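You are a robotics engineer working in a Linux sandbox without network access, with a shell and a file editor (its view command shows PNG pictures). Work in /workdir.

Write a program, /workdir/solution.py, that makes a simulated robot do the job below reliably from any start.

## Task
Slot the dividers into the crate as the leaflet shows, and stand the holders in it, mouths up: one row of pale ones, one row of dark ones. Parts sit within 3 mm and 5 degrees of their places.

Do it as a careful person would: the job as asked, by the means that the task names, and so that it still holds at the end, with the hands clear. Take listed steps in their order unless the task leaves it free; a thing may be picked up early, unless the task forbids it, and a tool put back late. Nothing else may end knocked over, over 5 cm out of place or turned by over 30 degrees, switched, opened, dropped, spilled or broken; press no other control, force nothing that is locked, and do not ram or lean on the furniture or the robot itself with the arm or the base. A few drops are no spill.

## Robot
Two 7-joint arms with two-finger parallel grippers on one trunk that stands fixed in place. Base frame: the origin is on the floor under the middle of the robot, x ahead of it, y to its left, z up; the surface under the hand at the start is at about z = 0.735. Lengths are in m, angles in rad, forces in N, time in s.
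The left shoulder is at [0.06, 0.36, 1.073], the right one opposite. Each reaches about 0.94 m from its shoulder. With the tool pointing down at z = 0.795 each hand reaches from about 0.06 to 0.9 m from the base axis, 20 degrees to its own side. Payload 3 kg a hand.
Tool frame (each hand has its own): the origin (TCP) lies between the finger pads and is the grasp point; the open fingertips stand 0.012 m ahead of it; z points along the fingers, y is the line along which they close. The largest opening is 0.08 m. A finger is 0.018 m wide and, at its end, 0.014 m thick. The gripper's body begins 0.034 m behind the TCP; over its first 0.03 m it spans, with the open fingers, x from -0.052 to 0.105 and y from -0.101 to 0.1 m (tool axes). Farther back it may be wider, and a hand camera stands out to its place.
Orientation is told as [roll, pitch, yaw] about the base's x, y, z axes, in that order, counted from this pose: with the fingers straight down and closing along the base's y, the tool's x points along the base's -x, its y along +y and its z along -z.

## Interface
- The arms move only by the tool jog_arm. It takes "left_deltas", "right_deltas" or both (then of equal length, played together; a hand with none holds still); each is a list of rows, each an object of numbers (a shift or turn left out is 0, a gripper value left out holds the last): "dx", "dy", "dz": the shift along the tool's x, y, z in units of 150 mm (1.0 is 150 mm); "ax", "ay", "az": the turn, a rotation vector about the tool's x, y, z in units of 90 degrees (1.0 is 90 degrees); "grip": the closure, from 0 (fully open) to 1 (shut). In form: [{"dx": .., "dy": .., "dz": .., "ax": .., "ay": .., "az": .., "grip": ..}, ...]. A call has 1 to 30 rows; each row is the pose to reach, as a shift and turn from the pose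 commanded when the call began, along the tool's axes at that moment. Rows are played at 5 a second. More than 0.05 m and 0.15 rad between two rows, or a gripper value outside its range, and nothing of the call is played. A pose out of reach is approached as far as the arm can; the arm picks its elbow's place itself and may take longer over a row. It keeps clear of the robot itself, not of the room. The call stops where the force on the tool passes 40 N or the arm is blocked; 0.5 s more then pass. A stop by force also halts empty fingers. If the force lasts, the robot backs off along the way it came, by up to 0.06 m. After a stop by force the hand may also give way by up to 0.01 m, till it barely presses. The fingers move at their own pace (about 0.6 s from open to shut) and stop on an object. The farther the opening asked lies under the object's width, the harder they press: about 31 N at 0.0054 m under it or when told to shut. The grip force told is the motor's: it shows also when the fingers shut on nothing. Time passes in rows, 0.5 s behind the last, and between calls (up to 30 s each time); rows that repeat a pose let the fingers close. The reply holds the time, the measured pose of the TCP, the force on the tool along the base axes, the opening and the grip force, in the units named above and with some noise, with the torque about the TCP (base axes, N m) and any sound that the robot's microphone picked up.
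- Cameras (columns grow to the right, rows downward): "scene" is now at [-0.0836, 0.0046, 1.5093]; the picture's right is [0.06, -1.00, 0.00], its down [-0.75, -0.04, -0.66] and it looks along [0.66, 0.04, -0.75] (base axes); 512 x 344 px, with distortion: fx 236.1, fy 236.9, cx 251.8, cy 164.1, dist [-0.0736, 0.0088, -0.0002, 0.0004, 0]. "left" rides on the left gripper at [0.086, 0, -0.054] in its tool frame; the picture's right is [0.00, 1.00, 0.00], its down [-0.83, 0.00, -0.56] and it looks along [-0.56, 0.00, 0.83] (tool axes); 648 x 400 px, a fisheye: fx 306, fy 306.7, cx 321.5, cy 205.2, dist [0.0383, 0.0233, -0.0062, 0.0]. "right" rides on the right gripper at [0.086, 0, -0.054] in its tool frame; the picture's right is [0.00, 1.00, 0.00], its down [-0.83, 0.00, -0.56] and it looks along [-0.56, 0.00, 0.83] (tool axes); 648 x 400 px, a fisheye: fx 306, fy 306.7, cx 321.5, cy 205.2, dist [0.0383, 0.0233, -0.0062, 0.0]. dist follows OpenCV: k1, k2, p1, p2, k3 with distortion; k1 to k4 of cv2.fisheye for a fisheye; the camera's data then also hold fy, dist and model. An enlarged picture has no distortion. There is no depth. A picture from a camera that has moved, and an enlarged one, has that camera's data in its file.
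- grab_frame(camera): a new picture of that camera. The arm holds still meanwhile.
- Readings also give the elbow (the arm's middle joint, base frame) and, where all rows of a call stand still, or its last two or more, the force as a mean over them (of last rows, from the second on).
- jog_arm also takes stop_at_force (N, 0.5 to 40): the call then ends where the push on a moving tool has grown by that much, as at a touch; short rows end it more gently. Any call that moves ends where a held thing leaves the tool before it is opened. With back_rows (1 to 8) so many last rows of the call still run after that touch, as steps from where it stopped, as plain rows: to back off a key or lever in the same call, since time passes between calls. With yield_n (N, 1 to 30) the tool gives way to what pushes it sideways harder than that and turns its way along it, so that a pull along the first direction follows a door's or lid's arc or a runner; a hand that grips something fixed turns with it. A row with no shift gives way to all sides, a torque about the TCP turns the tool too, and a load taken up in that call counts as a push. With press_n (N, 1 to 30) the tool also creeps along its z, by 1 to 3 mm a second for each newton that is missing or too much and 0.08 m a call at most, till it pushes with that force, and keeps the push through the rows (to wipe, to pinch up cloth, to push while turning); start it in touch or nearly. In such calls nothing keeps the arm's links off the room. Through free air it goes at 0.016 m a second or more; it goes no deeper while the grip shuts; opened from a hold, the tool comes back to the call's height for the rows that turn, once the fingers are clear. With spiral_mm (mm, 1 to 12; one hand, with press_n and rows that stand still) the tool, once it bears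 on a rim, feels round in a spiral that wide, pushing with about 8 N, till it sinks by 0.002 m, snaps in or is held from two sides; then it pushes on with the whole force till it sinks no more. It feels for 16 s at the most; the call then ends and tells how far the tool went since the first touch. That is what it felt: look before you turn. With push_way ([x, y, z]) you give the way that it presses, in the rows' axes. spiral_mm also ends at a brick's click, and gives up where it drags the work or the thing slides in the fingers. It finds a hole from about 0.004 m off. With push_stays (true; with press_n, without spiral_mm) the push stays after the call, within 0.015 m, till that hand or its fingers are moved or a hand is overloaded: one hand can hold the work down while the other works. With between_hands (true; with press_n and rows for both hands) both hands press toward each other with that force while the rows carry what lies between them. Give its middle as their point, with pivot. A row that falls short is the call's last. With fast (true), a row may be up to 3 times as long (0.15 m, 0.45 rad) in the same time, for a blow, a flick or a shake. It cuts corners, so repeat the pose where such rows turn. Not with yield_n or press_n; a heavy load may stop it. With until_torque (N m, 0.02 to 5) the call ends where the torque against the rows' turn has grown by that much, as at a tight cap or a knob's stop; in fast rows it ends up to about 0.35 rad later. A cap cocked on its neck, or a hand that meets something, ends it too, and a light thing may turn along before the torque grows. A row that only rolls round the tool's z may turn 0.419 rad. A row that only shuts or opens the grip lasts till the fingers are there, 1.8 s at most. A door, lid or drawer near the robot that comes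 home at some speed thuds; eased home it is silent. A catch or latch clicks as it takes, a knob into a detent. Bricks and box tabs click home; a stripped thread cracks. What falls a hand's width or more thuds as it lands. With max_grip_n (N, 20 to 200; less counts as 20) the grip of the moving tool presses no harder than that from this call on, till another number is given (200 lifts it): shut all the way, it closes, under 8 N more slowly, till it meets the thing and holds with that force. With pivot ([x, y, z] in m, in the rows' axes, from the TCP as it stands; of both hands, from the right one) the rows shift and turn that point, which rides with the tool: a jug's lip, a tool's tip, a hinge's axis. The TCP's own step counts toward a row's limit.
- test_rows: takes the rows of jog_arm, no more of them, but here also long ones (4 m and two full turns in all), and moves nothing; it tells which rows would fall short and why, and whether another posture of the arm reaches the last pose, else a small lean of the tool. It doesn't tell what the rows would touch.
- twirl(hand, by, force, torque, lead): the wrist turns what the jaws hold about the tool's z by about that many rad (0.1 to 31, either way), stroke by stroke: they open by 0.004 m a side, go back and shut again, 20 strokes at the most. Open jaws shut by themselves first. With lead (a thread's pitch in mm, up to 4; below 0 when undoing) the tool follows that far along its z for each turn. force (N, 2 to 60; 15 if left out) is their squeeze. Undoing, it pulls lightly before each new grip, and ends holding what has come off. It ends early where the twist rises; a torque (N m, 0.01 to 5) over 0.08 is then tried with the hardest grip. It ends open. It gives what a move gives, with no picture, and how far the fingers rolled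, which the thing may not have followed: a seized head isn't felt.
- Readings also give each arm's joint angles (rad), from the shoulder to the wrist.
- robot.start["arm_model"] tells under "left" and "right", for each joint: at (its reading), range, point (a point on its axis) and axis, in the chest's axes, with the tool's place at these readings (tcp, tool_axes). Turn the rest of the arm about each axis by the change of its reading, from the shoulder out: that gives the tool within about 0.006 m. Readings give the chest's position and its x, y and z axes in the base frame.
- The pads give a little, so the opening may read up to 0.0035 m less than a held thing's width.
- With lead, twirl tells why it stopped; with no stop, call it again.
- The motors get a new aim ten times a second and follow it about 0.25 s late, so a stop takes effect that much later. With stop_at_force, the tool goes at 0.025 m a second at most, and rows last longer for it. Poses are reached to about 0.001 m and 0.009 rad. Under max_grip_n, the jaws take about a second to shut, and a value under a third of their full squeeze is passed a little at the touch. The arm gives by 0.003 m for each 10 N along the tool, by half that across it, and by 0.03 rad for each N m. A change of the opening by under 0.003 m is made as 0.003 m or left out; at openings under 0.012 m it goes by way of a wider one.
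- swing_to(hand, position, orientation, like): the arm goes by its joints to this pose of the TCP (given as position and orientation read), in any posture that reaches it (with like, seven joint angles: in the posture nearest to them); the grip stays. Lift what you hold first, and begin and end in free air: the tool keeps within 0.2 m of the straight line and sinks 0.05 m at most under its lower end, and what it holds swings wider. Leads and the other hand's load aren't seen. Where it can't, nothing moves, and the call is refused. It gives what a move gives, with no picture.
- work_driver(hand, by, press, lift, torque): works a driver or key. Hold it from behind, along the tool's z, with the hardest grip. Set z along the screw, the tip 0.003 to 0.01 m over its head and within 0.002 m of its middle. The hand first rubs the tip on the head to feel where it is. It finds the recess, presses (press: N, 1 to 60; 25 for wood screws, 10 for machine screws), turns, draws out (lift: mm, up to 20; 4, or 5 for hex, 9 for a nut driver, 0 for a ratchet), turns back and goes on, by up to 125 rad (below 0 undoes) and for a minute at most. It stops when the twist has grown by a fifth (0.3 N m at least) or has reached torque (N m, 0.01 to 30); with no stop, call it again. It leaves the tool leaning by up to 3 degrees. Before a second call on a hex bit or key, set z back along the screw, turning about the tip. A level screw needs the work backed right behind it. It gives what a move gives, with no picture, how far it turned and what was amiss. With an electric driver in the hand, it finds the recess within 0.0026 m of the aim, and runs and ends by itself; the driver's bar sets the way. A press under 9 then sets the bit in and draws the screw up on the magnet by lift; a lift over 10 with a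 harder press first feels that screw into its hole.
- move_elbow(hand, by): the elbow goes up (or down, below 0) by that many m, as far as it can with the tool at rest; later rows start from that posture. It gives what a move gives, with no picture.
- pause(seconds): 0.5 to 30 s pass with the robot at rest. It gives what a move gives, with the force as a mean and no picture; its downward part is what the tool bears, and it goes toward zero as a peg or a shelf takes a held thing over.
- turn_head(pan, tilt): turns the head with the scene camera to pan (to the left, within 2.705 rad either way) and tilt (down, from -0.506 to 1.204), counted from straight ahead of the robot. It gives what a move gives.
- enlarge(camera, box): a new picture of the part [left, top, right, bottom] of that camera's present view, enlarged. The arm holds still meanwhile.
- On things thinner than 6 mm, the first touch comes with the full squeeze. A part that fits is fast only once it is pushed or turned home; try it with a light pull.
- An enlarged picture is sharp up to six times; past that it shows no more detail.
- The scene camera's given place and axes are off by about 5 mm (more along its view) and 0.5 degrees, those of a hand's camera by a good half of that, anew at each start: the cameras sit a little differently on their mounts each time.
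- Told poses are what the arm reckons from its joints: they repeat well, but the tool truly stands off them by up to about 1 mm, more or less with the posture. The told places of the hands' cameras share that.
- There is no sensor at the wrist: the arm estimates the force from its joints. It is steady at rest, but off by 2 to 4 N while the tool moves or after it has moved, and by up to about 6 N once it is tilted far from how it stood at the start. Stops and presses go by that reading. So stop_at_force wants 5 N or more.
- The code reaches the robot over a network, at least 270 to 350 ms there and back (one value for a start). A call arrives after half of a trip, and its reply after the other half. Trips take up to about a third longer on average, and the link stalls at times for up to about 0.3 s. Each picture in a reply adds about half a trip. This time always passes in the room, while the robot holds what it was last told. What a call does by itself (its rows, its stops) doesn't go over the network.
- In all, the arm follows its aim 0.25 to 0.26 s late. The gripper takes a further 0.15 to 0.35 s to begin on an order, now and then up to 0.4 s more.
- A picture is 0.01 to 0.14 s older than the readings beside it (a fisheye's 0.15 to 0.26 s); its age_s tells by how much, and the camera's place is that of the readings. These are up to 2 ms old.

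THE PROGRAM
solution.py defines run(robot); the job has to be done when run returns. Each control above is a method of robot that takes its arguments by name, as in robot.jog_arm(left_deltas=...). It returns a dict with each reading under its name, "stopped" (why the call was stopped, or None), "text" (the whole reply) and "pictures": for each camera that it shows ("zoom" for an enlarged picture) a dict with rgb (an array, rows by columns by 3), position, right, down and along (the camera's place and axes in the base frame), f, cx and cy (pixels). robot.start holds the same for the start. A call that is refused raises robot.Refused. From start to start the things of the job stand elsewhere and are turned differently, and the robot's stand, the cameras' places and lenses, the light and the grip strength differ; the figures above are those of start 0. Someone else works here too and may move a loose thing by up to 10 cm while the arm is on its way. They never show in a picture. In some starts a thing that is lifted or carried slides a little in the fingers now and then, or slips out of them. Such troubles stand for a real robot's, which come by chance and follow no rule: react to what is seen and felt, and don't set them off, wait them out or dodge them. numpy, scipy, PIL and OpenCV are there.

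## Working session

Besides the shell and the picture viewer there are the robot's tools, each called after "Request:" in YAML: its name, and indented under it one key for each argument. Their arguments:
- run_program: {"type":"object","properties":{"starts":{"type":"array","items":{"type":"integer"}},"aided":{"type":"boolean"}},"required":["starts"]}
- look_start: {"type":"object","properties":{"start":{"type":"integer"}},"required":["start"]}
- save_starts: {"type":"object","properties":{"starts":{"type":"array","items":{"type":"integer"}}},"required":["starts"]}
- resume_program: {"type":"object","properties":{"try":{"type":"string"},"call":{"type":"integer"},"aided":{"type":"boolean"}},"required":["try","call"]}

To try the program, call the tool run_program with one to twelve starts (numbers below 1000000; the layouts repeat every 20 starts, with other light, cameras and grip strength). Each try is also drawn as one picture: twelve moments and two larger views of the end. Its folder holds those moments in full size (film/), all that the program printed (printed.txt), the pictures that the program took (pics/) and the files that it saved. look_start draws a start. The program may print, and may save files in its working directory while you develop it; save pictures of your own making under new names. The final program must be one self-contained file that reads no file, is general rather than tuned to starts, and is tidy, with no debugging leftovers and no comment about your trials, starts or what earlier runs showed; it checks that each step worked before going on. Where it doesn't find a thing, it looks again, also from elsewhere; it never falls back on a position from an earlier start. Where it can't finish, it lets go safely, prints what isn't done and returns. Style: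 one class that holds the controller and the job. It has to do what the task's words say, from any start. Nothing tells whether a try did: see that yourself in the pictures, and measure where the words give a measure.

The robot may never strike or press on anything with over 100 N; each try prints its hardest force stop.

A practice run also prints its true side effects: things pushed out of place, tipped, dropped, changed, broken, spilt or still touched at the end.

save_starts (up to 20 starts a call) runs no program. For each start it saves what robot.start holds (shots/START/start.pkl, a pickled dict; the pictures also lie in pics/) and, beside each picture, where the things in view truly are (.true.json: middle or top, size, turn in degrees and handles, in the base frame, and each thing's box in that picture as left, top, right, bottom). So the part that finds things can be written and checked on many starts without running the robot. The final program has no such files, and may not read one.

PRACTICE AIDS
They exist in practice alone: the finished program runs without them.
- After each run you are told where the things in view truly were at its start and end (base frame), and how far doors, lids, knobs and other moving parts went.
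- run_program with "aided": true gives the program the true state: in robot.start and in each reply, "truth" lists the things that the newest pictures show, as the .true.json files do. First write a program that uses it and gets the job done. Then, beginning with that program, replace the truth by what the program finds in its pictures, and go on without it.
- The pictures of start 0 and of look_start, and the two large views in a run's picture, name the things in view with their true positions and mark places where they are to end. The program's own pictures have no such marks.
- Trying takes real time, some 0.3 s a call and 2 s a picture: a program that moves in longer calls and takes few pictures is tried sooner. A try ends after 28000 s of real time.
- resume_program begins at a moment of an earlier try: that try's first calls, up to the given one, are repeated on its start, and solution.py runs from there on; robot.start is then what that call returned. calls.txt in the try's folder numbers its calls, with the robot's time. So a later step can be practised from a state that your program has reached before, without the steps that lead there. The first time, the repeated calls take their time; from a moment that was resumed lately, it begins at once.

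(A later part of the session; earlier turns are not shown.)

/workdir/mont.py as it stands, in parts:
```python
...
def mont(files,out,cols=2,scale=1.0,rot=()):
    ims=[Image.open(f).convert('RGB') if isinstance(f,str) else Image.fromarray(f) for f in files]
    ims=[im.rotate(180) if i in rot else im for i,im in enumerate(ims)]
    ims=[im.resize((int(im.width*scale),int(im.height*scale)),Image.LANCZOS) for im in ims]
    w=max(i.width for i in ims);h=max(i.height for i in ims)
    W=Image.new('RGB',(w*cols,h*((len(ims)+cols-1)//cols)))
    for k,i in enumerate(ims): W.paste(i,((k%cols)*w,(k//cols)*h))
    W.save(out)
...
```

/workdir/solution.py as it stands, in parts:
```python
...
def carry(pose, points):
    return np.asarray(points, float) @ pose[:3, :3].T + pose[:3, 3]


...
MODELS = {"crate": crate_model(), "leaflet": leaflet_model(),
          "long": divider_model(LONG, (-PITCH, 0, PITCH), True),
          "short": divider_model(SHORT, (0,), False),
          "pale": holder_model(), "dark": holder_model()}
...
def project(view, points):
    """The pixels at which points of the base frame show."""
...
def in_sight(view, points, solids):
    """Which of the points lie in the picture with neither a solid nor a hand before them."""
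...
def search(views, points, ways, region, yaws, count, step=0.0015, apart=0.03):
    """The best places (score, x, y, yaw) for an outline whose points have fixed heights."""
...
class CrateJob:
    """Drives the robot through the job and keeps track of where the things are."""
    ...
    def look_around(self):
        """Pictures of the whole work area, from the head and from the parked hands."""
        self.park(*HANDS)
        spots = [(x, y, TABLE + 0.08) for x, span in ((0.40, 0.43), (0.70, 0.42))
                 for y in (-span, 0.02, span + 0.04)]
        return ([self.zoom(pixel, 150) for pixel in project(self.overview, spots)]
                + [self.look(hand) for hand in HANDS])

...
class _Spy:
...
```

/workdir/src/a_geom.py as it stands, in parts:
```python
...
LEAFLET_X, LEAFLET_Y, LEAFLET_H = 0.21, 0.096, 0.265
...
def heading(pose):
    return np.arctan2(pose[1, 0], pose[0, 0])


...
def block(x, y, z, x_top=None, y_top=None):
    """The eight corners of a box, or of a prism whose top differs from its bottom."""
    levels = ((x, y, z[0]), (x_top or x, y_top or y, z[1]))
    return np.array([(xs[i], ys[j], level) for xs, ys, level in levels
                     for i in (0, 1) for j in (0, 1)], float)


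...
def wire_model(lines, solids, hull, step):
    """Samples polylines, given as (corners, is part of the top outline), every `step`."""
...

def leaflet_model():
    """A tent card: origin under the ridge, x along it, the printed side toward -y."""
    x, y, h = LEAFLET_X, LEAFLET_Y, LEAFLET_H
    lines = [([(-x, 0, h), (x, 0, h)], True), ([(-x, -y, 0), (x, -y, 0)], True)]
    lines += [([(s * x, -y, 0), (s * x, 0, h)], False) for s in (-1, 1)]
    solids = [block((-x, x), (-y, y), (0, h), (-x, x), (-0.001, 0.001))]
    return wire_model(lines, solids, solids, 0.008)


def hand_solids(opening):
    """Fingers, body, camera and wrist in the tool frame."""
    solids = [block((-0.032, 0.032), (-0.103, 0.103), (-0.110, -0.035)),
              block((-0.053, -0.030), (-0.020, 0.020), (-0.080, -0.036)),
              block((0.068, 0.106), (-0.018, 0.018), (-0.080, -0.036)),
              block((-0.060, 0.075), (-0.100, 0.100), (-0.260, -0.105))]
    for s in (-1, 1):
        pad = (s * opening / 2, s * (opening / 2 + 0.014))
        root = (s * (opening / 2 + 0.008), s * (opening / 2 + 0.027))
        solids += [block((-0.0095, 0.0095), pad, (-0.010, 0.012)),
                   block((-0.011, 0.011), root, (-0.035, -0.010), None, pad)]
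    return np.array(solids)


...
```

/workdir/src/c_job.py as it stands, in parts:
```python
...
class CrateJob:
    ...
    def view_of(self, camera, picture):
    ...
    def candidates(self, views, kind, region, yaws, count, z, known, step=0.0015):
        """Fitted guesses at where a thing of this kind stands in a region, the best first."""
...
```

```bash
cd /workdir && cat src/c_job.py
```

```text
# ------------------------------------------------------------------------ controller and job

HANDS = ("left", "right")
SIDE = {"left": 1, "right": -1}
HOLDERS = ("pale", "dark")
COUNTS = {"long": 1, "short": 3, "pale": 4, "dark": 4}        # in the leaflet's order
WORK_AREA = ((0.20, 0.95), (-0.70, 0.75))
FLAT = (0.01, 0.01, 0, 0, 0, 0.1)                             # leeway of a standing thing's pose
NEARLY_FLAT = (0.01, 0.01, 0.0005, 0.002, 0.002, 0.1)
PINCH_OPENING = 0.022


class CrateJob:
    """Drives the robot through the job and keeps track of where the things are."""

    def __init__(self, robot):
        self.robot = robot
        self.readings = dict(robot.start)
        self.aim = {hand: self.tool(hand) for hand in HANDS}
        self.errors = {camera: np.zeros(6) for camera in (*HANDS, "scene")}
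        self.mount = {hand: inverse(self.tool(hand)) @ make_view(
            hand, robot.start["pictures"][hand], np.zeros(6)).told for hand in HANDS}
        self.overview = make_view("scene", robot.start["pictures"]["scene"], self.errors["scene"])
        self.held = {hand: None for hand in HANDS}
        self.crate = self.leaflet = None
        self.parts = []

    # ---- moving

    def tool(self, hand):
        axes = Rotation.from_euler("xyz", self.readings[hand + "_orientation"]).as_matrix()
        return frame(self.readings[hand + "_position"], axes @ TOOL_DOWN)

    def opening(self, hand):
        return self.readings[hand + "_opening"]

    def shoulder(self, hand):
        return np.add(self.readings["chest position"], self.robot.start["arm_model"][hand]["point"][0])

    def wrist_middle(self, hand, position):
        """The tool's yaw at this position when the last joint is in the middle of its range."""
        x, y, _ = position - self.shoulder(hand)
        return np.arctan2(y, x) + SIDE[hand] * np.mean(self.robot.start["arm_model"][hand]["range"][6])

    def yaw_and_tilt(self, hand, pose):
        """Splits a tool pose into a yaw in the wrist's range and a tilt about a level axis."""
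        x, y, z, w = Rotation.from_matrix(pose[:3, :3] @ TOOL_DOWN).as_quat()
        middle = self.wrist_middle(hand, pose[:3, 3])
        yaw = middle + wrap(2 * np.arctan2(z, w) - middle)
        return yaw, Rotation.from_matrix(turn((0, 0, -yaw)) @ pose[:3, :3] @ TOOL_DOWN).as_rotvec()

    def strain(self, hand, pose):
        """How awkward a tool pose is for the arm; over 1 it is taken as out of reach."""
        twisted = abs(self.yaw_and_tilt(hand, pose)[0] - self.wrist_middle(hand, pose[:3, 3]))
        span = np.linalg.norm((pose[:3, 3] - 0.21 * pose[:3, 2] - self.shoulder(hand)) * (1, 1, 0.9))
        return max((twisted / 2.55) ** 4, (span / 0.785) ** 12, (0.22 / span) ** 4)

    def line(self, hand, start, goal, step=0.04, turn_step=0.13, ease=True):
        """Tool poses along a straight line, one for each row."""
        (yaw_a, tilt_a), (yaw_b, tilt_b) = (self.yaw_and_tilt(hand, p) for p in (start, goal))
        angle = np.hypot(yaw_b - yaw_a, np.linalg.norm(tilt_b - tilt_a))
        rows = max(np.linalg.norm(goal[:3, 3] - start[:3, 3]) / step, angle / turn_step)
        paces = np.ones(int(rows) + 1)
        if ease:
            paces = np.r_[0.33, 0.67, paces[1:], 0.67, 0.33]
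        return [frame(start[:3, 3] + s * (goal[:3, 3] - start[:3, 3]),
                      turn((0, 0, yaw_a + s * (yaw_b - yaw_a)))
                      @ turn(tilt_a + s * (tilt_b - tilt_a)) @ TOOL_DOWN)
                for s in np.cumsum(paces) / paces.sum()]

    def play(self, hand, poses, opening=None, **options):
        """Plays tool poses as rows. Returns why the arm stopped short, or None."""
        poses = list(poses)
        while poses:
            rows = []
            while poses and len(rows) < 30:
                change = untwist(inverse(self.aim[hand]) @ poses[0])
                if np.linalg.norm(change[3:]) > 2.9:
                    break
                goal = poses.pop(0)
                values = np.r_[change[:3] / 0.15, change[3:] / (np.pi / 2)].tolist()
                rows.append(dict(zip(("dx", "dy", "dz", "ax", "ay", "az"), values)))
                if opening is not None:
                    rows[-1]["grip"] = 1 - opening / MAX_OPENING
            reply = self.robot.jog_arm(**{hand + "_deltas": rows}, **options)
            self.readings.update(reply)
            miss = untwist(inverse(goal) @ self.tool(hand))
            short = np.linalg.norm(miss[:3]) > 0.005 or np.linalg.norm(miss[3:]) > 0.03
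            if reply["stopped"] or short:
                self.aim[hand] = self.tool(hand)
                return reply["stopped"] or "out of reach"
            self.aim[hand] = goal
        return None

    def move(self, hand, goal, opening=None, step=0.04, **options):
        return self.play(hand, self.line(hand, self.aim[hand], goal, step), opening, **options)

    def rise(self, hand, by, step=0.03):
        return self.move(hand, upright(0, 0, by) @ self.aim[hand], step=step)

    def set_opening(self, hand, opening):
        self.play(hand, [self.aim[hand]] * 3, opening)

    def things(self, without=()):
        """Everything known to stand in the room."""
        return [thing for thing in (self.crate, self.leaflet, *self.parts)
                if thing and thing.state in ("loose", "placed") and not thing.fixed
                and not any(thing is other for other in without)]

    def clearance(self, hand, poses, opening, without=(), load=None):
        """How near the hand and its load come to other things along these tool poses."""
        solids = hand_solids(opening)
        if load:
            solids = np.vstack([solids, carry(load.grasp, load.model.hull)])
        points, obstacles = skin(solids, 0.012), hulls(self.things(without))
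        return min(distance(carry(pose, points), obstacles) for pose in poses)

    def travel(self, hand, goal, opening=None):
        """Goes up, across and down to a pose in free air, round or over the leaflet."""
        self.park(*[other for other in HANDS if other != hand])
        return self.cross(hand, goal, opening)

    def cross(self, hand, goal, opening=None):
        start, load = self.aim[hand], self.held[hand]
        hang = 0.012
        if load:
            hang = max(-(carry(pose @ load.grasp, load.model.hull)[..., 2] - pose[2, 3]).min()
                       for pose in (start, goal))
        lowest = max(TABLE + CRATE_FLOOR + HOLDER_H + hang + 0.02, min(start[2, 3], goal[2, 3]))
        routes = []
        for level, back in ((lowest, 0), (lowest, 0.08), (lowest, 0.16),
                            (max(lowest, TABLE + LEAFLET_H + hang + 0.03), 0)):
            first, last = (upright(0, 0, max(0, level - p[2, 3])) @ p for p in (start, goal))
            stops = [first, last]
            if back:
                stops[1:1] = [upright(-back if p[0, 3] > 0.4 + back else 0, 0, 0) @ p for p in stops]
            across = [pose for a, b in zip(stops, stops[1:]) for pose in self.line(hand, a, b, 0.03)]
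            room = self.clearance(hand, across, max(self.opening(hand), opening or 0), load=load)
            routes.append((room, [start, *stops, goal]))
            if room > 0.015:
                break
        stops = max(routes, key=lambda route: route[0])[1]
        poses = [pose for a, b in zip(stops, stops[1:]) if not np.allclose(a, b, atol=1e-4)
                 for pose in self.line(hand, a, b)]
        return self.play(hand, poses + [goal], opening)

    def park(self, *hands):
        """Takes hands to the sides, out of the other's way and of the head camera's."""
        for hand in hands:
            rest = frame((0.44, 0.50 * SIDE[hand], 1.12), turn((0, 0, -0.3 * SIDE[hand])) @ TOOL_DOWN)
            if not np.allclose(self.aim[hand], rest, atol=0.02):
                self.cross(hand, rest)

    # ---- looking

    def view_of(self, camera, picture):
        view = make_view(camera, picture, self.errors[camera])
        solids = []
        for hand in HANDS:
            tool, own = self.tool(hand), hand == camera
            if own:
                view.tool = tool = view.told @ inverse(self.mount[hand])
            gripper = carry(tool, hand_solids(self.opening(hand)))
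            if own:
                solids += [gripper[0], *gripper[4:]]
            else:
                elbow = np.array(self.readings[hand + "_elbow"])
                solids += [*gripper, beam(self.shoulder(hand), elbow, 0.065),
                           beam(elbow, carry(tool, (0, 0, -0.21)), 0.06)]
        view.hands = np.array(solids)
        return view

    def look(self, hand):
        return self.view_of(hand, self.robot.grab_frame(camera=hand)["pictures"][hand])

    def zoom(self, pixel, width):
        """An enlarged picture of the head camera round one of its pixels."""
        rows, columns = self.overview.lit.shape
        size = np.array([width, width * rows / columns])
        corner = np.clip(pixel - size / 2, 0, (columns, rows) - size)
        box = [int(value) for value in (*corner, *(corner + size))]
        return self.view_of("scene", self.robot.enlarge(camera="scene", box=box)["pictures"]["zoom"])

    def look_around(self):
        """Pictures of the whole work area, from the head and from the parked hands."""
        self.park(*HANDS)
        spots = [(x, y, TABLE + 0.08) for x, span in ((0.40, 0.43), (0.70, 0.42))
                 for y in (-span, 0.02, span + 0.04)]
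        return ([self.zoom(pixel, 150) for pixel in project(self.overview, spots)]
                + [self.look(hand) for hand in HANDS])

    @staticmethod
    def new_thing(kind, pose):
        return Record(kind=kind, model=MODELS[kind], pose=pose, state="loose", fixed=False,
                      grasp=None, place=None, score=0.0)

    @staticmethod
    def stands_free(thing, pose, others):
        gap = 0.003 if thing.kind in ("long", "short") else -0.004
        return distance(carry(pose, skin(thing.model.hull, 0.01)), hulls(others)) > gap

    def candidates(self, views, kind, region, yaws, count, z, known, step=0.0015):
        """Fitted guesses at where a thing of this kind stands in a region, the best first."""
        model = MODELS[kind]
        points = model.points[model.top] + z * UP
        found = []
        for _, x, y, yaw in search(views, points, model.ways[model.top], region, yaws, count, step):
            thing = self.new_thing(kind, upright(x, y, z, yaw))
            if not self.stands_free(thing, thing.pose, known):
                continue
            fit = fit_pose(views, model, thing.pose, hulls(known), FLAT, (8, 5, 3, 2, 2))
            thing.pose, thing.score = fit.pose, fit.score
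            found.append(thing)
        return sorted(found, key=lambda thing: -thing.score)

    def find_crate_and_leaflet(self, views):
        crates = self.candidates(views, "crate", ((0.33, 0.85), (-0.3, 0.35)),
                                 np.radians(np.arange(-180, 0, 2)), 3, TABLE, [], 0.002)
        leaflets = self.candidates(views, "leaflet", ((0.55, 1.15), (-0.4, 0.4)),
                                   np.radians(np.arange(-130, -50, 1.5)), 8, TABLE, crates[:1], 0.003)
        self.trace("found", crates[:2] + leaflets[:3])
        if not crates or crates[0].score < 0.3 or not leaflets:
            return False
        self.crate, self.leaflet = crates[0], leaflets[0]
        return True

    def calibrate(self, views, things):
        """Finds the cameras' mounting errors from pictures of the same things."""
        cameras = list(self.errors)
        starts = [thing.pose for thing in things]
        hiding = [hulls(self.things([thing])) for thing in things]

        def scenes(values):
            for k, camera in enumerate(cameras):
                self.errors[camera][:] = values[6 * k:6 * k + 6]
            for thing, start, (x, y, yaw) in zip(things, starts, values[18:].reshape(-1, 3)):
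                thing.pose = start @ upright(x, y, 0, yaw)
            return [(view, thing.model, thing.pose, solids)
                    for thing, solids in zip(things, hiding) for view in views]

        spread = [*(3 * [0.003] + 3 * [0.005]) * 2, *3 * [0.006], *3 * [0.009],
                  *(0.01, 0.01, 0.05) * len(things)]
        start = np.r_[np.concatenate(list(self.errors.values())), np.zeros(3 * len(things))]
        scenes(fit_edges(scenes, spread, (10, 8, 6, 4, 3, 2, 2), start)[0])

    def study_crate(self):
        """Pictures of the crate from three sides with each hand's camera."""
        views = []
        for hand in HANDS:
            for quarter in range(3):
                yaw = heading(self.crate.pose) + np.pi / 2 - SIDE[hand] * (quarter * 1.45 - 0.2)
                spot = self.crate.pose[:3, 3] + turn((0, 0, yaw)) @ (-0.04, 0, 0.27)
                self.travel(hand, frame(spot, turn((0, 0, yaw)) @ TOOL_DOWN), MAX_OPENING)
                views.append(self.look(hand))
        return views

    def rim_brightness(self, views, thing):
        ring = [(s * (MOUTH - 0.003), t, HOLDER_H - RIM_SAG + 0.001) for s in (-1, 1)
                for t in np.linspace(-0.012, 0.012, 7)]
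        ring = np.vstack([ring, np.array(ring)[:, [1, 0, 2]]])
        return tone(views, carry(thing.pose, ring), hulls(self.things([thing]))).mean()

    def survey(self, views):
        """Finds anew all parts that are still loose. Returns whether none is missing."""
        self.parts = [part for part in self.parts if part.state in ("placed", "held")]
        for kinds, z, yaws, count in ((HOLDERS, TABLE, np.arange(0, 90, 3), 24),
                                      (("long",), TABLE + RACK_FLOOR, np.arange(0, 180, 1.0), 8),
                                      (("short",), TABLE + RACK_FLOOR, np.arange(0, 180, 2.0), 30)):
            if not any(self.missing(kind) for kind in kinds):
                continue
            guesses = self.candidates(views, kinds[0], WORK_AREA, np.radians(yaws), count, z,
                                      self.things())
            self.trace("guesses", " ".join(f"{g.score:.2f}" for g in guesses))
            for thing in guesses:
                if kinds == HOLDERS:
                    thing.bright = self.rim_brightness(views, thing)
                    thing.kind = "pale" if thing.bright > 105 else "dark"
                apart = self.stands_free(thing, thing.pose, self.things())
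                if thing.score > 0.3 and apart and self.missing(thing.kind):
                    self.parts.append(thing)
        return not any(self.missing(kind) for kind in COUNTS)

    def missing(self, kind):
        return COUNTS[kind] - sum(part.kind == kind for part in self.parts)

    def hiding(self, thing):
        """The solids that may hide a thing: all other things, the held ones included."""
        return hulls(self.things([thing]) + [load for load in self.held.values()
                                             if load and load is not thing])

    def update(self, thing, views, reaches=(8, 5, 3, 2, 2)):
        """Measures a standing thing again; searches nearby if it was moved. Returns success."""
        fit = fit_pose(views, thing.model, thing.pose, self.hiding(thing), NEARLY_FLAT, reaches)
        self.trace("update", thing, fit)
        if fit.score < 0.5:
            x, y, z = thing.pose[:3, 3]
            yaws = heading(thing.pose) + np.radians(np.arange(-45, 45, 2))
            model = thing.model
            for _, *place in search(views, model.points[model.top] + z * UP, model.ways[model.top],
                                    ((x - 0.12, x + 0.12), (y - 0.12, y + 0.12)), yaws, 6):
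                pose = upright(*place[:2], z, place[2])
                if self.stands_free(thing, pose, self.things([thing])):
                    other = fit_pose(views, model, pose, self.hiding(thing), NEARLY_FLAT, reaches)
                    fit = max(fit, other, key=lambda f: f.score)
            self.trace("searched", thing, fit)
        if fit.score < 0.45:
            return False
        self.shift(thing, upright(*fit.pose[:2, 3], thing.pose[2, 3], heading(fit.pose)))
        return True

    def shift(self, thing, pose):
        """Sets a thing's pose; what sits in the crate goes with it."""
        if thing is self.crate:
            for part in self.parts:
                if part.state == "placed":
                    part.pose = pose @ inverse(thing.pose) @ part.pose
        thing.pose = pose

    def zoom_on(self, thing, width=86):
        middle = carry(thing.pose, thing.model.hull.reshape(-1, 3).mean(0))
        return self.zoom(project(self.overview, middle), width)

    def measure_load(self, hand, views):
        """Measures how the part lies in the fingers. Returns how far it has slid, or None."""
        load, tool = self.held[hand], views[0].tool
        fit = fit_pose(views, load.model, tool @ load.grasp, hulls(self.things()),
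                       (0.003, 0.001, 0.002, 0.03, 0.02, 0.02), (16, 12, 8, 5, 3, 3), inverse(load.grasp))
        self.trace("load", load, fit, untwist(inverse(tool) @ fit.pose @ inverse(load.grasp)))
        before = carry(load.grasp, load.model.hull[0])
        if fit.score > 0.3:
            load.grasp = inverse(tool) @ fit.pose
        load.pose = tool @ load.grasp
        self.trace("  now", load)
        return np.abs(carry(load.grasp, load.model.hull[0]) - before).max() if fit.score > 0.3 else None

    # ---- choosing grasps

    @staticmethod
    def turns(kind):
        """The turns that leave a part as it was."""
        count = 4 if kind in HOLDERS else 2
        return [upright(0, 0, 0, 2 * np.pi * k / count) for k in range(count)]

    @staticmethod
    def grips(kind):
        """Tool poses in a part's frame, with a cost for each. Holders are pinched by a wall."""
        if kind in HOLDERS:
            z, slope = HOLDER_H - 0.017, (MOUTH - FOOT) / HOLDER_H
            return [(frame((0, HOLDER_WALL / 2 - half_width(z), z),
                           turn((slope, 0, 0)) @ turn((0, 0, yaw)) @ TOOL_DOWN), 0)
                    for yaw in (0, np.pi)]
        offsets = (0,) if kind == "long" else (-0.02,)
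        return [(frame((x, 0, BOARD_H - 0.009), TOOL_DOWN), 0.3 * k) for k, x in enumerate(offsets)]

    def places(self, kind):
        """The free places for this kind in the crate's frame, from left to right."""
        if kind == "long":
            places = [upright(0, 0, CRATE_FLOOR)]
        elif kind == "short":
            places = [upright(k * PITCH, 0, CRATE_FLOOR, np.pi / 2) for k in (-1, 0, 1)]
        else:
            row = PITCH / 2 if kind == "pale" else -PITCH / 2
            places = [upright(k * PITCH, row, CRATE_FLOOR) for k in (-1.5, -0.5, 0.5, 1.5)]
        taken = [part.place for part in self.parts if part.state == "placed"]
        return [place for place in places if not any(np.allclose(place, t) for t in taken)]

    def cost(self, hand, tool, part):
        """The cost of working at a tool pose that is approached from above; over 10 is unfit."""
        above = [upright(0, 0, z) @ tool for z in (0, 0.03, 0.07, 0.14)]
        strain = max(self.strain(hand, pose) for pose in (above[0], above[-1]))
        if strain > 1:
            return 100 + strain
        room = self.clearance(hand, above, PINCH_OPENING, [part])
        return strain + (20 - 100 * room if room < 0.003 else max(0, 0.012 - room) * 200)

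    def best_plan(self, part, hands=HANDS):
        plans = []
        for hand in hands:
            places = self.places(part.kind)
            place = places[0] if hand == "left" else places[-1]
            for grip, extra in self.grips(part.kind):
                pick, put = (min(((self.cost(hand, base @ t @ grip, part), base @ t @ grip)
                                  for t in self.turns(part.kind)), key=lambda pair: pair[0])
                             for base in (part.pose, self.crate.pose @ place))
                way = np.linalg.norm(part.pose[:3, 3] - self.shoulder(hand))
                plans.append(Record(cost=pick[0] + put[0] + extra + 2 * way, hand=hand, part=part,
                                    grip=inverse(part.pose) @ pick[1], place=place,
                                    grasp=inverse(grip)))
        return min(plans, key=lambda plan: plan.cost)

    # ---- handling parts

    def pick(self, plan):
        hand, part = plan.hand, plan.part
        for _ in range(4):
            before = part.pose
            self.travel(hand, upright(0, 0, 0.10) @ part.pose @ plan.grip, PINCH_OPENING)
            views = [self.look(hand)] + ([] if part.kind in HOLDERS else [self.zoom_on(part, 110)])
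            if not self.update(part, views):
                return False
            if np.linalg.norm(untwist(inverse(before) @ part.pose) * (1, 1, 1, 0, 0, 0.05)) < 0.004:
                break
        goal = part.pose @ plan.grip
        if self.cost(hand, goal, part) > 10:
            return False
        self.move(hand, upright(0, 0, 0.035) @ goal)
        self.move(hand, goal, step=0.005, stop_at_force=8)
        self.set_opening(hand, 0)
        self.trace("gripped", part, self.opening(hand), untwist(inverse(goal) @ self.tool(hand)))
        if not 0.001 < self.opening(hand) < 0.009:
            self.set_opening(hand, PINCH_OPENING)
            self.rise(hand, 0.08)
            return False
        part.state, part.grasp, self.held[hand] = "held", plan.grasp, part
        self.measure_load(hand, [self.look(hand)])
        self.rise(hand, 0.03, 0.01)
        return self.holding(hand)

    def holding(self, hand):
        """Whether the part is still in the fingers; if not, it counts as lost."""
        if self.held[hand] and self.opening(hand) < 0.001:
            self.trace("lost", self.held[hand])
            self.held[hand].state, self.held[hand] = "lost", None
        return self.held[hand] is not None

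    def align(self, hand, place, height):
        """Brings the held part exactly over its place, going by the hand's camera."""
        load = self.held[hand]
        for attempt in range(5):
            view = self.look(hand)
            if not self.holding(hand):
                return False
            load.pose = view.tool @ load.grasp
            views = [view] + ([] if load.kind in HOLDERS else [self.zoom_on(load, 100)])
            if self.measure_load(hand, views) is None or not self.update(self.crate, [view]):
                return False
            goal = upright(0, 0, height) @ self.crate.pose @ place @ inverse(load.grasp)
            ends = carry(load.grasp, load.model.hull[0, :4])
            off = np.abs(carry(goal, ends) - carry(view.tool, ends))[:, :2].max()
            self.trace("off", off, untwist(inverse(view.tool) @ goal))
            if off < (0.0005 if attempt < 3 else 0.001):
                return True
            self.move(hand, goal @ inverse(view.tool) @ self.aim[hand])
        return True

    def put(self, hand, place):
        load = self.held[hand]
        turned = min((place @ t for t in self.turns(load.kind)),
                     key=lambda p: self.cost(hand, self.crate.pose @ p @ inverse(load.grasp), load))
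        height = HOLDER_H + 0.02 if load.kind in HOLDERS else CRATE_H - CRATE_FLOOR + 0.008
        for attempt in range(4):
            self.travel(hand, upright(0, 0, height) @ self.crate.pose @ turned @ inverse(load.grasp))
            if not self.align(hand, turned, height):
                return False
            seat = (self.crate.pose @ turned @ inverse(load.grasp))[2, 3]
            legs = (((0.07, 0.01), (0.004, 0.005)) if load.kind in HOLDERS
                    else ((height - 0.016, 0.002), (0.004, 0.004)))
            poses, start = [], self.aim[hand]
            for level, step in (*legs, (-0.003, 0.001)):
                goal = upright(0, 0, seat + level - start[2, 3]) @ start
                poses += self.line(hand, start, goal, step, ease=False)
                start = goal
            stopped = self.play(hand, poses, stop_at_force=8)
            self.trace("lowered", stopped, self.tool(hand)[2, 3] - seat, self.readings[hand + "_ft_force"])
            if not self.holding(hand):
                return False
            if self.tool(hand)[2, 3] - seat < 0.003:
                break
            self.rise(hand, seat + height - self.aim[hand][2, 3], 0.01)
        else:
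            return False
        self.set_opening(hand, PINCH_OPENING)
        load.state, load.place, load.pose, self.held[hand] = "placed", place, self.crate.pose @ turned, None
        self.rise(hand, 0.10)
        view = self.look(hand)
        self.update(self.crate, [view])
        fit = fit_pose([view], load.model, load.pose, self.hiding(load), (0.003, 0.003, 0.005, 0.03, 0.03, 0.05))
        self.trace("check", load, fit, untwist(inverse(self.crate.pose @ turned) @ fit.pose))
        if load.kind not in HOLDERS:
            load.fixed = True
            self.crate.model = joined(self.crate.model, load.model, place)
        return True

    def trace(self, *items):
        pass

    def run(self):
        views = self.look_around()
        self.find_crate_and_leaflet(views)
        close = self.study_crate()
        self.calibrate(views + close, [self.crate])
        self.trace("calibrated", self.errors, self.crate)
        views = self.look_around()
        self.survey(views)
        self.calibrate(views + close, [self.crate] + self.parts)
        self.trace("calibrated", self.errors, self.crate, self.parts)
        for kind in COUNTS:
            for _ in range(COUNTS[kind] + 3):
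                loose = [part for part in self.parts if part.kind == kind and part.state == "loose"]
                if not loose:
                    break
                plan = min((self.best_plan(part) for part in loose), key=lambda plan: plan.cost)
                self.trace("plan", plan.part, plan.hand, plan.cost)
                if plan.cost > 10:
                    break
                if not (self.pick(plan) and self.put(plan.hand, plan.place)):
                    if self.held[plan.hand]:
                        return
                    self.survey(self.look_around())
                    self.trace("truth")
                    if any(self.missing(kind) for kind in COUNTS):
                        return
        self.park(*HANDS)


def run(robot):
    CrateJob(robot).run()
```

```bash
cd /workdir && cat src/z_harness.py build.sh dev.py mont.py; cut -c1-400 runs/006_start4/printed.txt | head -30; ls runs runs/006_start4
```

```text
# ======== development harness (not part of the final program)
import pickle as _pickle, time as _time
class _Spy:
    def __init__(s, robot):
        s.r = robot; s.start = robot.start; s.Refused = robot.Refused; s.n = 0; s.truth = robot.start.get("truth", []); s.log = []
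        s.clock = 0
    def __getattr__(s, name):
        f = getattr(s.r, name)
        def call(**k):
            out = f(**k); s.n += 1
            s.truth = out.get("truth", s.truth); s.clock = out.get("clock", s.clock)
            extra = [l for l in out["text"].split("\n") if l and not l.startswith(("clock", "left_", "right_", "chest", "head pan", "taken", "left joints", "right joints"))]
            if extra: print(f"   [{s.n}] TEXT", [e.split("; the commanded")[0] for e in extra])
            s.log.append((name, k, {a: b for a, b in out.items() if a != "text"}))
            return out
        return call
_NAMES = {"crate": "carrying crate", "long": "long divider", "short": "short divider", "pale": "bare holder", "dark": "stained holder", "leaflet": "leaflet"}
_HH = {"crate": .035, "long": .029, "short": .029, "pale": .059, "dark": .059, "leaflet": .1325}
def _fmt(job, x):
    if isinstance(x, Record) and hasattr(x, "kind"):
        c = carry(x.pose, (0, 0, _HH[x.kind])); t = [t for t in job.robot.truth if t["name"] == _NAMES[x.kind]]
        s = f"{x.kind}({c[0]:.3f},{c[1]:.3f},{c[2]:.3f} y{np.degrees(heading(x.pose)):.1f} l{np.degrees(lean(x.pose)):.1f} s{x.score:.2f}" + (f" b{x.bright:.0f}" if hasattr(x, "bright") else "")
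        if t:
            t = min(t, key=lambda t: np.linalg.norm(c - t["centre"])); d = (c - t["centre"]) * 1000
            s += f" err {d[0]:.1f},{d[1]:.1f},{d[2]:.1f} {wrap(np.degrees(heading(x.pose)) - t['yaw'], 90 if x.kind in HOLDERS else 180):.1f}d t{t['tilt']}"
        return s + ")"
    if isinstance(x, Record) and hasattr(x, "count"): return f"fit[s{x.score:.2f} n{x.count:.0f} e{np.round(x.errors * 1000, 1).tolist()}]"
    if isinstance(x, np.ndarray): return "m" + str(np.round(x * 1000, 1).tolist())
    if isinstance(x, dict): return str({k: _fmt(job, v) for k, v in x.items()})
    if isinstance(x, list) and x and isinstance(x[0], Record): return "".join("\n      " + _fmt(job, v) for v in x)
    if isinstance(x, float): return f"{x:.4f}"
    return str(x)[:40] if items_short(x) else str(x)
def items_short(x): return isinstance(x, str) and x.startswith("stopped")
def _trace(job, *items):
    print(f"[{job.robot.n} {job.robot.clock:.0f}s]", *[_fmt(job, x) for x in items], flush=True)
    if items[0] in ("truth", "lost"):
        print("   TRUTH", [(t["name"][:5], t["centre"], t["yaw"], t["tilt"]) for t in job.robot.truth])
CrateJob.trace = _trace
def run(robot):
    spy = _Spy(robot); t0 = _time.time(); c0 = _time.process_time()
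    job = CrateJob(spy)
    try:
        job.run()
    finally:
        print("real", round(_time.time() - t0), "cpu", round(_time.process_time() - c0), "calls", spy.n)
        for l in spy.log:
            for p in l[2]["pictures"].values(): p["rgb"] = cv2.imencode(".png", p["rgb"])[1]
        print("." * 2500)
        _pickle.dump((robot.start, spy.log), open("log.pkl", "wb"))
#!/bin/bash
cd /workdir; cat src/a_geom.py src/b_vision.py src/c_job.py src/z_harness.py > solution.py; python3 -c "import solution"
import pickle,numpy as np,cv2,glob,json
np.set_printoptions(precision=4,suppress=True,linewidth=200)
from mont import mont
for f in ['a_geom','b_vision']: exec(open(f'/workdir/src/{f}.py').read())
def draw(view,items,scale=2,others=np.zeros((0,8,3))):
    im=cv2.resize(view.lens['rgb'],None,fx=scale,fy=scale,interpolation=cv2.INTER_CUBIC)
    for model,pose in items:
        P=carry(pose,model.points); s=in_sight(view,P,np.vstack([carry(pose,model.solids),others]))
        for u,v in (project(view,P[s])+0.5)*scale-0.5: cv2.circle(im,(int(round(u*16)),int(round(v*16))),14,(0,255,255),-1,cv2.LINE_AA,4)
    return im
import sys
from PIL import Image
def mont(files,out,cols=2,scale=1.0,rot=()):
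    ims=[Image.open(f).convert('RGB') if isinstance(f,str) else Image.fromarray(f) for f in files]
    ims=[im.rotate(180) if i in rot else im for i,im in enumerate(ims)]
    ims=[im.resize((int(im.width*scale),int(im.height*scale)),Image.LANCZOS) for im in ims]
    w=max(i.width for i in ims);h=max(i.height for i in ims)
    W=Image.new('RGB',(w*cols,h*((len(ims)+cols-1)//cols)))
    for k,i in enumerate(ims): W.paste(i,((k%cols)*w,(k//cols)*h))
    W.save(out)
if __name__=='__main__':
    mont(sys.argv[4:],sys.argv[1],int(sys.argv[2]),float(sys.argv[3]))
   [3] TEXT ['3.00 times; it has an f, cx and cy of its own']
   [4] TEXT ['3.36 times; it has an f, cx and cy of its own']
   [5] TEXT ['3.28 times; it has an f, cx and cy of its own']
   [6] TEXT ['3.09 times; it has an f, cx and cy of its own']
   [7] TEXT ['3.34 times; it has an f, cx and cy of its own']
   [8] TEXT ['3.31 times; it has an f, cx and cy of its own']
[10 7s] found 
      crate(0.610,0.072,0.770 y-74.3 l0.0 s0.58 err 9.3,-4.5,0.0 0.7d t0)
      crate(0.603,0.097,0.770 y-74.2 l0.0 s0.38 err 2.3,20.1,0.0 0.8d t0)
real 14 cpu 2 calls 10
................................................................................................................................................................................................................................................................................................................................................................................................................
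Traceback (most recent call last):
  File "solution.py", line 1061, in run
    job.run()
    ~~~~~~~^^
  File "solution.py", line 989, in run
    close = self.study_crate()
  File "solution.py", line 750, in study_crate
    yaw = heading(self.crate.pose) + np.pi / 2 - SIDE[hand] * (quarter * 1.45 - 0.2)
                  ^^^^^^^^^^^^^^^
AttributeError: 'NoneType' object has no attribute 'pose'
runs:
002_start1
003_start0
004_start0
005_start2
006_start4

runs/006_start4:
calls.txt
film
film.png
log.pkl
pics
printed.txt
solution.py
```

```bash
cd /workdir && cat > replay.py <<'EOF'
"""Offline replay: runs the current code against a logged run as long as the call names agree."""
import pickle, sys, cv2, numpy as np, importlib
np.set_printoptions(precision=4,suppress=True,linewidth=200)
import solution as S
from mont import mont
def load(run):
    import glob
    d=glob.glob(f'/workdir/runs/{run}*')[0]
    start,log=pickle.load(open(d+'/log.pkl','rb'))
    return start,log
def decoded(reply):
    r=dict(reply); r['text']=''
    r['pictures']={k:dict(p,rgb=cv2.imdecode(p['rgb'],1) if p['rgb'].ndim<3 else p['rgb']) for k,p in reply['pictures'].items()}
    return r
class End(Exception): pass
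class Fake:
    class Refused(Exception): pass
    def __init__(s,run,upto=10**9):
        s.start,s.log=load(run); s.k=0; s.upto=upto
    def __getattr__(s,name):
        def call(**kw):
            if s.k>=min(len(s.log),s.upto) or s.log[s.k][0]!=name: raise End((s.k,name))
            s.k+=1
            return decoded(s.log[s.k-1][2])
        return call
def job(run,upto=10**9):
    return S.CrateJob(S._Spy(Fake(run,upto)))
def draw(view,items,scale=2,others=np.zeros((0,8,3))):
    im=cv2.resize(view.lens['rgb'],None,fx=scale,fy=scale,interpolation=cv2.INTER_CUBIC)
    for model,pose in items:
        P=S.carry(pose,model.points); s=S.in_sight(view,P,np.vstack([S.carry(pose,model.solids),others]))
        for u,v in (S.project(view,P[s])+0.5)*scale-0.5: cv2.circle(im,(int(round(u*16)),int(round(v*16))),14,(0,255,255),-1,cv2.LINE_AA,4)
    return im
EOF
cat > t3.py <<'EOF'
from replay import *
j=job('006')
views=j.look_around()
print([t for t in j.robot.start['truth'] if t['name'] in('leaflet','carrying crate')])
m=S.MODELS['leaflet']
print(S.search(views,m.points[m.top]+S.TABLE*S.UP,m.ways[m.top],((0.55, 1.15), (-0.4, 0.4)),np.radians(np.arange(-130, -50, 1.5)),8,0.003))
mont([v.lens['rgb'] for v in views],'/tmp/a.png',3,0.7)
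EOF
python3 t3.py
```

```text
[{'name': 'carrying crate', 'centre': [0.601, 0.077, 0.77], 'size': [0.35, 0.17, 0.07], 'yaw': -75.0, 'tilt': 0, 'foot_top_z': [0.735, 0.805]}, {'name': 'leaflet', 'centre': [0.872, 0.007, 0.868], 'size': [0.42, 0.193, 0.265], 'yaw': -93.0, 'tilt': 0, 'foot_top_z': [0.735, 1.0]}]
[(np.float32(0.39049122), np.float64(0.6130000000000003), np.float64(0.09800000000000064), np.float32(-1.3264502)), (np.float32(0.3844753), np.float64(0.6100000000000003), np.float64(0.14000000000000068), np.float32(-1.3002703)), (np.float32(0.36388084), np.float64(0.6280000000000003), np.float64(0.06200000000000061), np.float32(-1.2479104)), (np.float32(0.35930794), np.float64(0.5890000000000003), np.float64(0.1730000000000007), np.float32(-1.2217305)), (np.float32(0.34049332), np.float64(0.6370000000000003), np.float64(0.032000000000000584), np.float32(-1.2479104)), (np.float32(0.31950298), np.float64(0.5770000000000003), np.float64(0.20600000000000074), np.float32(-1.2217305)), (np.float32(0.3125974), np.float64(0.6520000000000004), np.float64(0.08300000000000063), np.float32(-1.5620697)), (np.float32(0.3119188), np.float64(0.5680000000000003), np.float64(0.23600000000000076), np.float32(-1.2479104))]
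```

View /tmp/a.png

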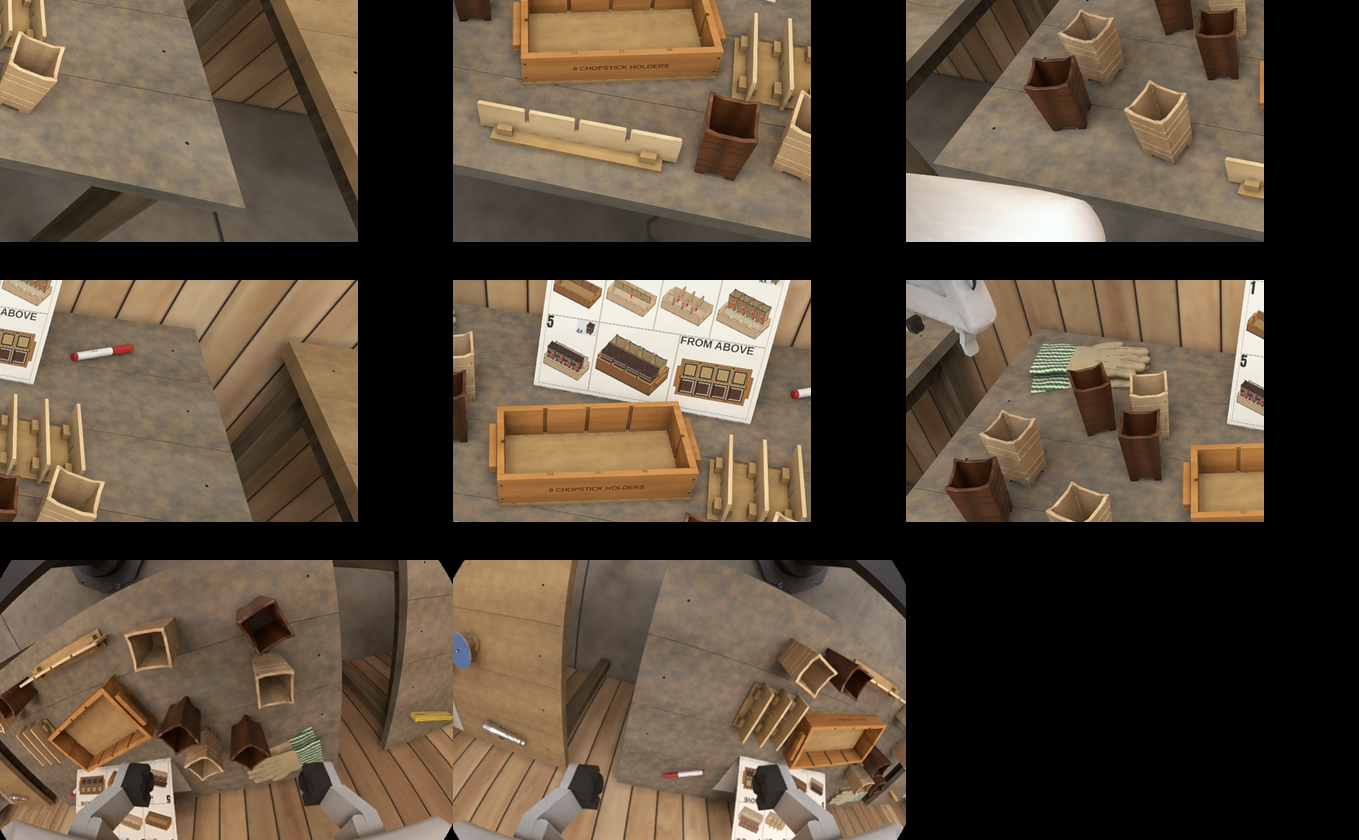

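```bash
cd /workdir && cat > t4.py <<'EOF'
from replay import *
import json
for k in range(20):
    st=pickle.load(open(f'shots/{k}/start.pkl','rb'))
    tr=json.load(open(f'shots/{k}/pics/000_scene.true.json'))
    tr=tr if isinstance(tr,list) else tr['things']
    class R: start=st; Refused=Exception
    j=S.CrateJob(R)
    v=j.view_of('scene',st['pictures']['scene'])
    c=j.candidates([v],"leaflet", ((0.62, 1.1), (-0.35, 0.35)),np.radians(np.arange(-125, -55, 1.5)), 8, S.TABLE, [], 0.004)
    t=[t for t in tr if t['name']=='leaflet'][0]
    print(k,t['centre'],t['yaw'],[(round(x.score,2),np.round((x.pose[:2,3]-t['centre'][:2])*1000).tolist(),round(np.degrees(S.heading(x.pose))-t['yaw'],1)) for x in c[:2]])
EOF
python3 t4.py 2>&1 | sed 's/np.float[0-9]*//g'
```

```text
0 [0.913, -0.014, 0.868] -89.0 [((0.7), [43.0, 8.0], (0.4)), ((0.7), [43.0, 11.0], (0.5))]
1 [0.857, 0.082, 0.868] -106.0 [((0.74), [1.0, -3.0], (0.4)), ((0.74), [1.0, -2.0], (0.5))]
2 [0.79, 0.033, 0.868] -92.0 [((0.66), [44.0, -9.0], (-0.6)), ((0.51), [43.0, -23.0], (-0.8))]
Traceback (most recent call last):
  File "/workdir/t4.py", line 11, in <module>
    t=[t for t in tr if t['name']=='leaflet'][0]
      ~~~~~~~~~~~~~~~~~~~~~~~~~~~~~~~~~~~~~~~^^^
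IndexError: list index out of range
```

```bash
cd /workdir && cat > t4.py <<'EOF'
from replay import *
import json
ims=[]
for k in range(20):
    st=pickle.load(open(f'shots/{k}/start.pkl','rb'))
    tr=[]
    for c in ('scene','left','right'):
        t=json.load(open(f'shots/{k}/pics/000_{c}.true.json')); tr+=t if isinstance(t,list) else t['things']
    class R: start=st; Refused=Exception
    j=S.CrateJob(R)
    v=j.view_of('scene',st['pictures']['scene'])
    c=j.candidates([v],"leaflet", ((0.62, 1.1), (-0.35, 0.35)),np.radians(np.arange(-125, -55, 1.5)), 8, S.TABLE, [], 0.004)
    t=[t for t in tr if t['name']=='leaflet']
    if not t: print(k,'no truth',[(round(x.score,2),x.pose[:2,3]) for x in c[:1]]); continue
    t=t[0]
    print(k,t['centre'],t['size'],t['yaw'],[(round(x.score,2),np.round((x.pose[:2,3]-t['centre'][:2])*1000).tolist(),round(np.degrees(S.heading(x.pose))-t['yaw'],1)) for x in c[:2]])
    if k<4: ims.append(draw(v,[(c[0].model,c[0].pose)],3)[:600,400:1200])
mont(ims,'/tmp/a.png',2,0.7)
EOF
python3 t4.py 2>&1 | sed 's/np.float[0-9]*//g'
```

```text
0 [0.913, -0.014, 0.868] [0.42, 0.193, 0.265] -89.0 [((0.7), [43.0, 8.0], (0.4)), ((0.7), [43.0, 11.0], (0.5))]
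1 [0.857, 0.082, 0.868] [0.42, 0.193, 0.265] -106.0 [((0.74), [1.0, -3.0], (0.4)), ((0.74), [1.0, -2.0], (0.5))]
2 [0.79, 0.033, 0.868] [0.42, 0.193, 0.265] -92.0 [((0.66), [44.0, -9.0], (-0.6)), ((0.51), [43.0, -23.0], (-0.8))]
3 no truth [((0.79), array([0.9435, 0.1086]))]
4 [0.872, 0.007, 0.868] [0.42, 0.193, 0.265] -93.0 [((0.31), [146.0, -250.0], (14.8)), ((0.29), [226.0, -192.0], (28.0))]
5 [0.821, -0.065, 0.868] [0.42, 0.193, 0.265] -83.0 [((0.74), [-8.0, -1.0], (-0.7)), ((0.73), [-8.0, -1.0], (-0.7))]
6 [0.798, 0.038, 0.868] [0.42, 0.193, 0.265] -85.0 [((0.78), [8.0, 8.0], (-0.0)), ((0.67), [65.0, 22.0], (-2.8))]
7 [0.866, 0.091, 0.868] [0.42, 0.193, 0.265] -87.0 [((0.76), [14.0, 5.0], (-0.1)), ((0.28), [-178.0, -400.0], (18.6))]
8 no truth [((0.87), array([0.9004, 0.0286]))]
9 [0.74, -0.091, 0.868] [0.42, 0.193, 0.265] -82.0 [((0.79), [6.0, 7.0], (-1.0)), ((0.79), [6.0, 7.0], (-0.9))]
10 [0.789, -0.132, 0.868] [0.42, 0.193, 0.265] -84.0 [((0.79), [-8.0, -6.0], (0.4)), ((0.79), [-8.0, -7.0], (0.3))]
11 [0.87, -0.117, 0.868] [0.42, 0.193, 0.265] -91.0 [((0.74), [9.0, 9.0], (0.0)), ((0.67), [63.0, 12.0], (-1.3))]
12 [0.886, -0.086, 0.868] [0.42, 0.193, 0.265] -85.0 [((0.77), [7.0, 10.0], (-0.8)), ((0.76), [7.0, 11.0], (-0.6))]
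13 no truth [((0.79), array([0.9554, 0.1954]))]
14 [0.865, 0.004, 0.868] [0.42, 0.193, 0.265] -80.0 [((0.28), [74.0, -300.0], (20.9)), ((0.24), [95.0, -328.0], (21.7))]
15 [0.784, -0.008, 0.868] [0.42, 0.193, 0.265] -104.0 [((0.73), [-0.0, 5.0], (0.0)), ((0.72), [-0.0, 4.0], (-0.1))]
16 [0.843, -0.037, 0.868] [0.42, 0.193, 0.265] -81.0 [((0.81), [9.0, 7.0], (-0.9)), ((0.81), [9.0, 7.0], (-0.8))]
17 no truth [((0.71), array([0.9945, 0.0917]))]
18 no truth [((0.75), array([0.8961, 0.1347]))]
19 [0.827, 0.109, 0.868] [0.42, 0.193, 0.265] -98.0 [((0.65), [6.0, 5.0], (-0.7)), ((0.64), [6.0, 2.0], (-1.0))]
```

View /tmp/a.png

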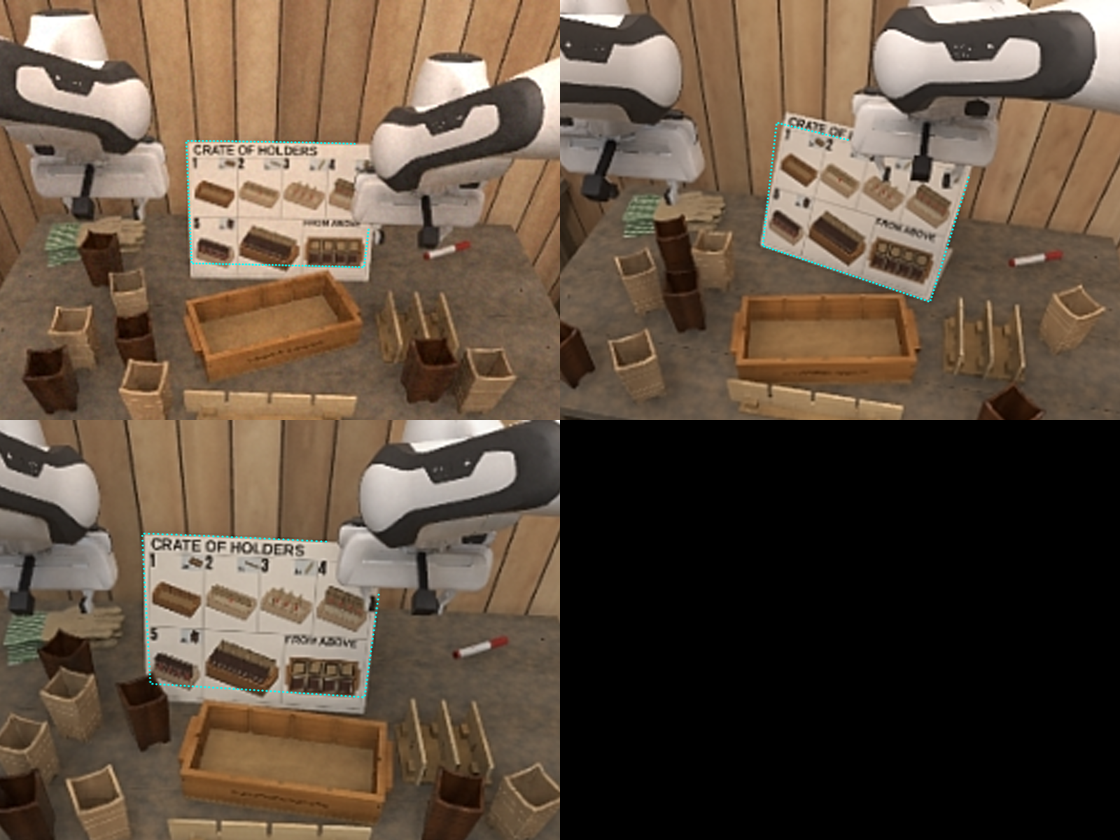

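```bash
cd /workdir && python3 - <<'EOF'
s=open('src/a_geom.py').read()
old=s[s.index('def leaflet_model'):s.index('def hand_solids')]
new='''def leaflet_model():
    """A tent card: origin under its middle, x along the ridge, the printed side toward -y."""
    x, y, h, ridge = LEAFLET_X, LEAFLET_Y, LEAFLET_H, 0.04
    lines = [([(-x, ridge, h), (x, ridge, h)], True), ([(-x, -y, 0), (x, -y, 0)], True)]
    lines += [([(s * x, -y, 0), (s * x, ridge, h)], False) for s in (-1, 1)]
    solids = [block((-x, x), (-y, y), (0, h), (-x, x), (ridge - 0.001, ridge + 0.001))]
    return wire_model(lines, solids, solids, 0.008)


'''
open('src/a_geom.py','w').write(s.replace(old,new))
EOF
./build.sh; python3 t4.py 2>&1 | sed 's/np.float[0-9]*//g; s/\[0.42, 0.193, 0.265\]//'
```

```text
0 [0.913, -0.014, 0.868]  -89.0 [((0.81), [-3.0, 3.0], (0.2)), ((0.8), [-3.0, 3.0], (0.1))]
1 [0.857, 0.082, 0.868]  -106.0 [((0.84), [1.0, 1.0], (0.8)), ((0.84), [2.0, 1.0], (0.8))]
2 [0.79, 0.033, 0.868]  -92.0 [((0.8), [4.0, -7.0], (-1.9)), ((0.59), [1.0, -30.0], (-1.5))]
3 no truth [((0.81), array([0.9432, 0.1131]))]
4 [0.872, 0.007, 0.868]  -93.0 [((0.52), [18.0, 37.0], (17.3)), ((0.37), [73.0, -147.0], (20.3))]
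5 [0.821, -0.065, 0.868]  -83.0 [((0.81), [-8.0, -0.0], (-0.5)), ((0.81), [-8.0, -0.0], (-0.5))]
6 [0.798, 0.038, 0.868]  -85.0 [((0.76), [9.0, 12.0], (-0.2)), ((0.75), [9.0, 13.0], (-0.6))]
7 [0.866, 0.091, 0.868]  -87.0 [((0.84), [13.0, 8.0], (-0.2)), ((0.83), [13.0, 9.0], (-0.2))]
8 no truth [((0.8), array([0.9003, 0.0313]))]
9 [0.74, -0.091, 0.868]  -82.0 [((0.82), [6.0, 7.0], (-0.9)), ((0.64), [15.0, 6.0], (-3.9))]
10 [0.789, -0.132, 0.868]  -84.0 [((0.91), [-7.0, -7.0], (0.1)), ((0.91), [-7.0, -7.0], (0.1))]
11 [0.87, -0.117, 0.868]  -91.0 [((0.77), [9.0, 10.0], (0.2)), ((0.55), [9.0, -4.0], (0.2))]
12 [0.886, -0.086, 0.868]  -85.0 [((0.57), [16.0, 12.0], (-3.8)), ((0.52), [16.0, -105.0], (-0.0))]
13 no truth [((0.69), array([0.955 , 0.1987]))]
14 [0.865, 0.004, 0.868]  -80.0 [((0.82), [-10.0, 5.0], (-0.7)), ((0.82), [-10.0, 6.0], (-0.6))]
15 [0.784, -0.008, 0.868]  -104.0 [((0.84), [-0.0, 5.0], (0.2)), ((0.83), [-0.0, 5.0], (0.2))]
16 [0.843, -0.037, 0.868]  -81.0 [((0.8), [9.0, 8.0], (-0.9)), ((0.49), [28.0, 28.0], (8.8))]
17 no truth [((0.86), array([0.9957, 0.0885]))]
18 no truth [((0.76), array([0.8949, 0.1378]))]
19 [0.827, 0.109, 0.868]  -98.0 [((0.67), [5.0, 5.0], (-0.3)), ((0.59), [19.0, 16.0], (-4.5))]
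```

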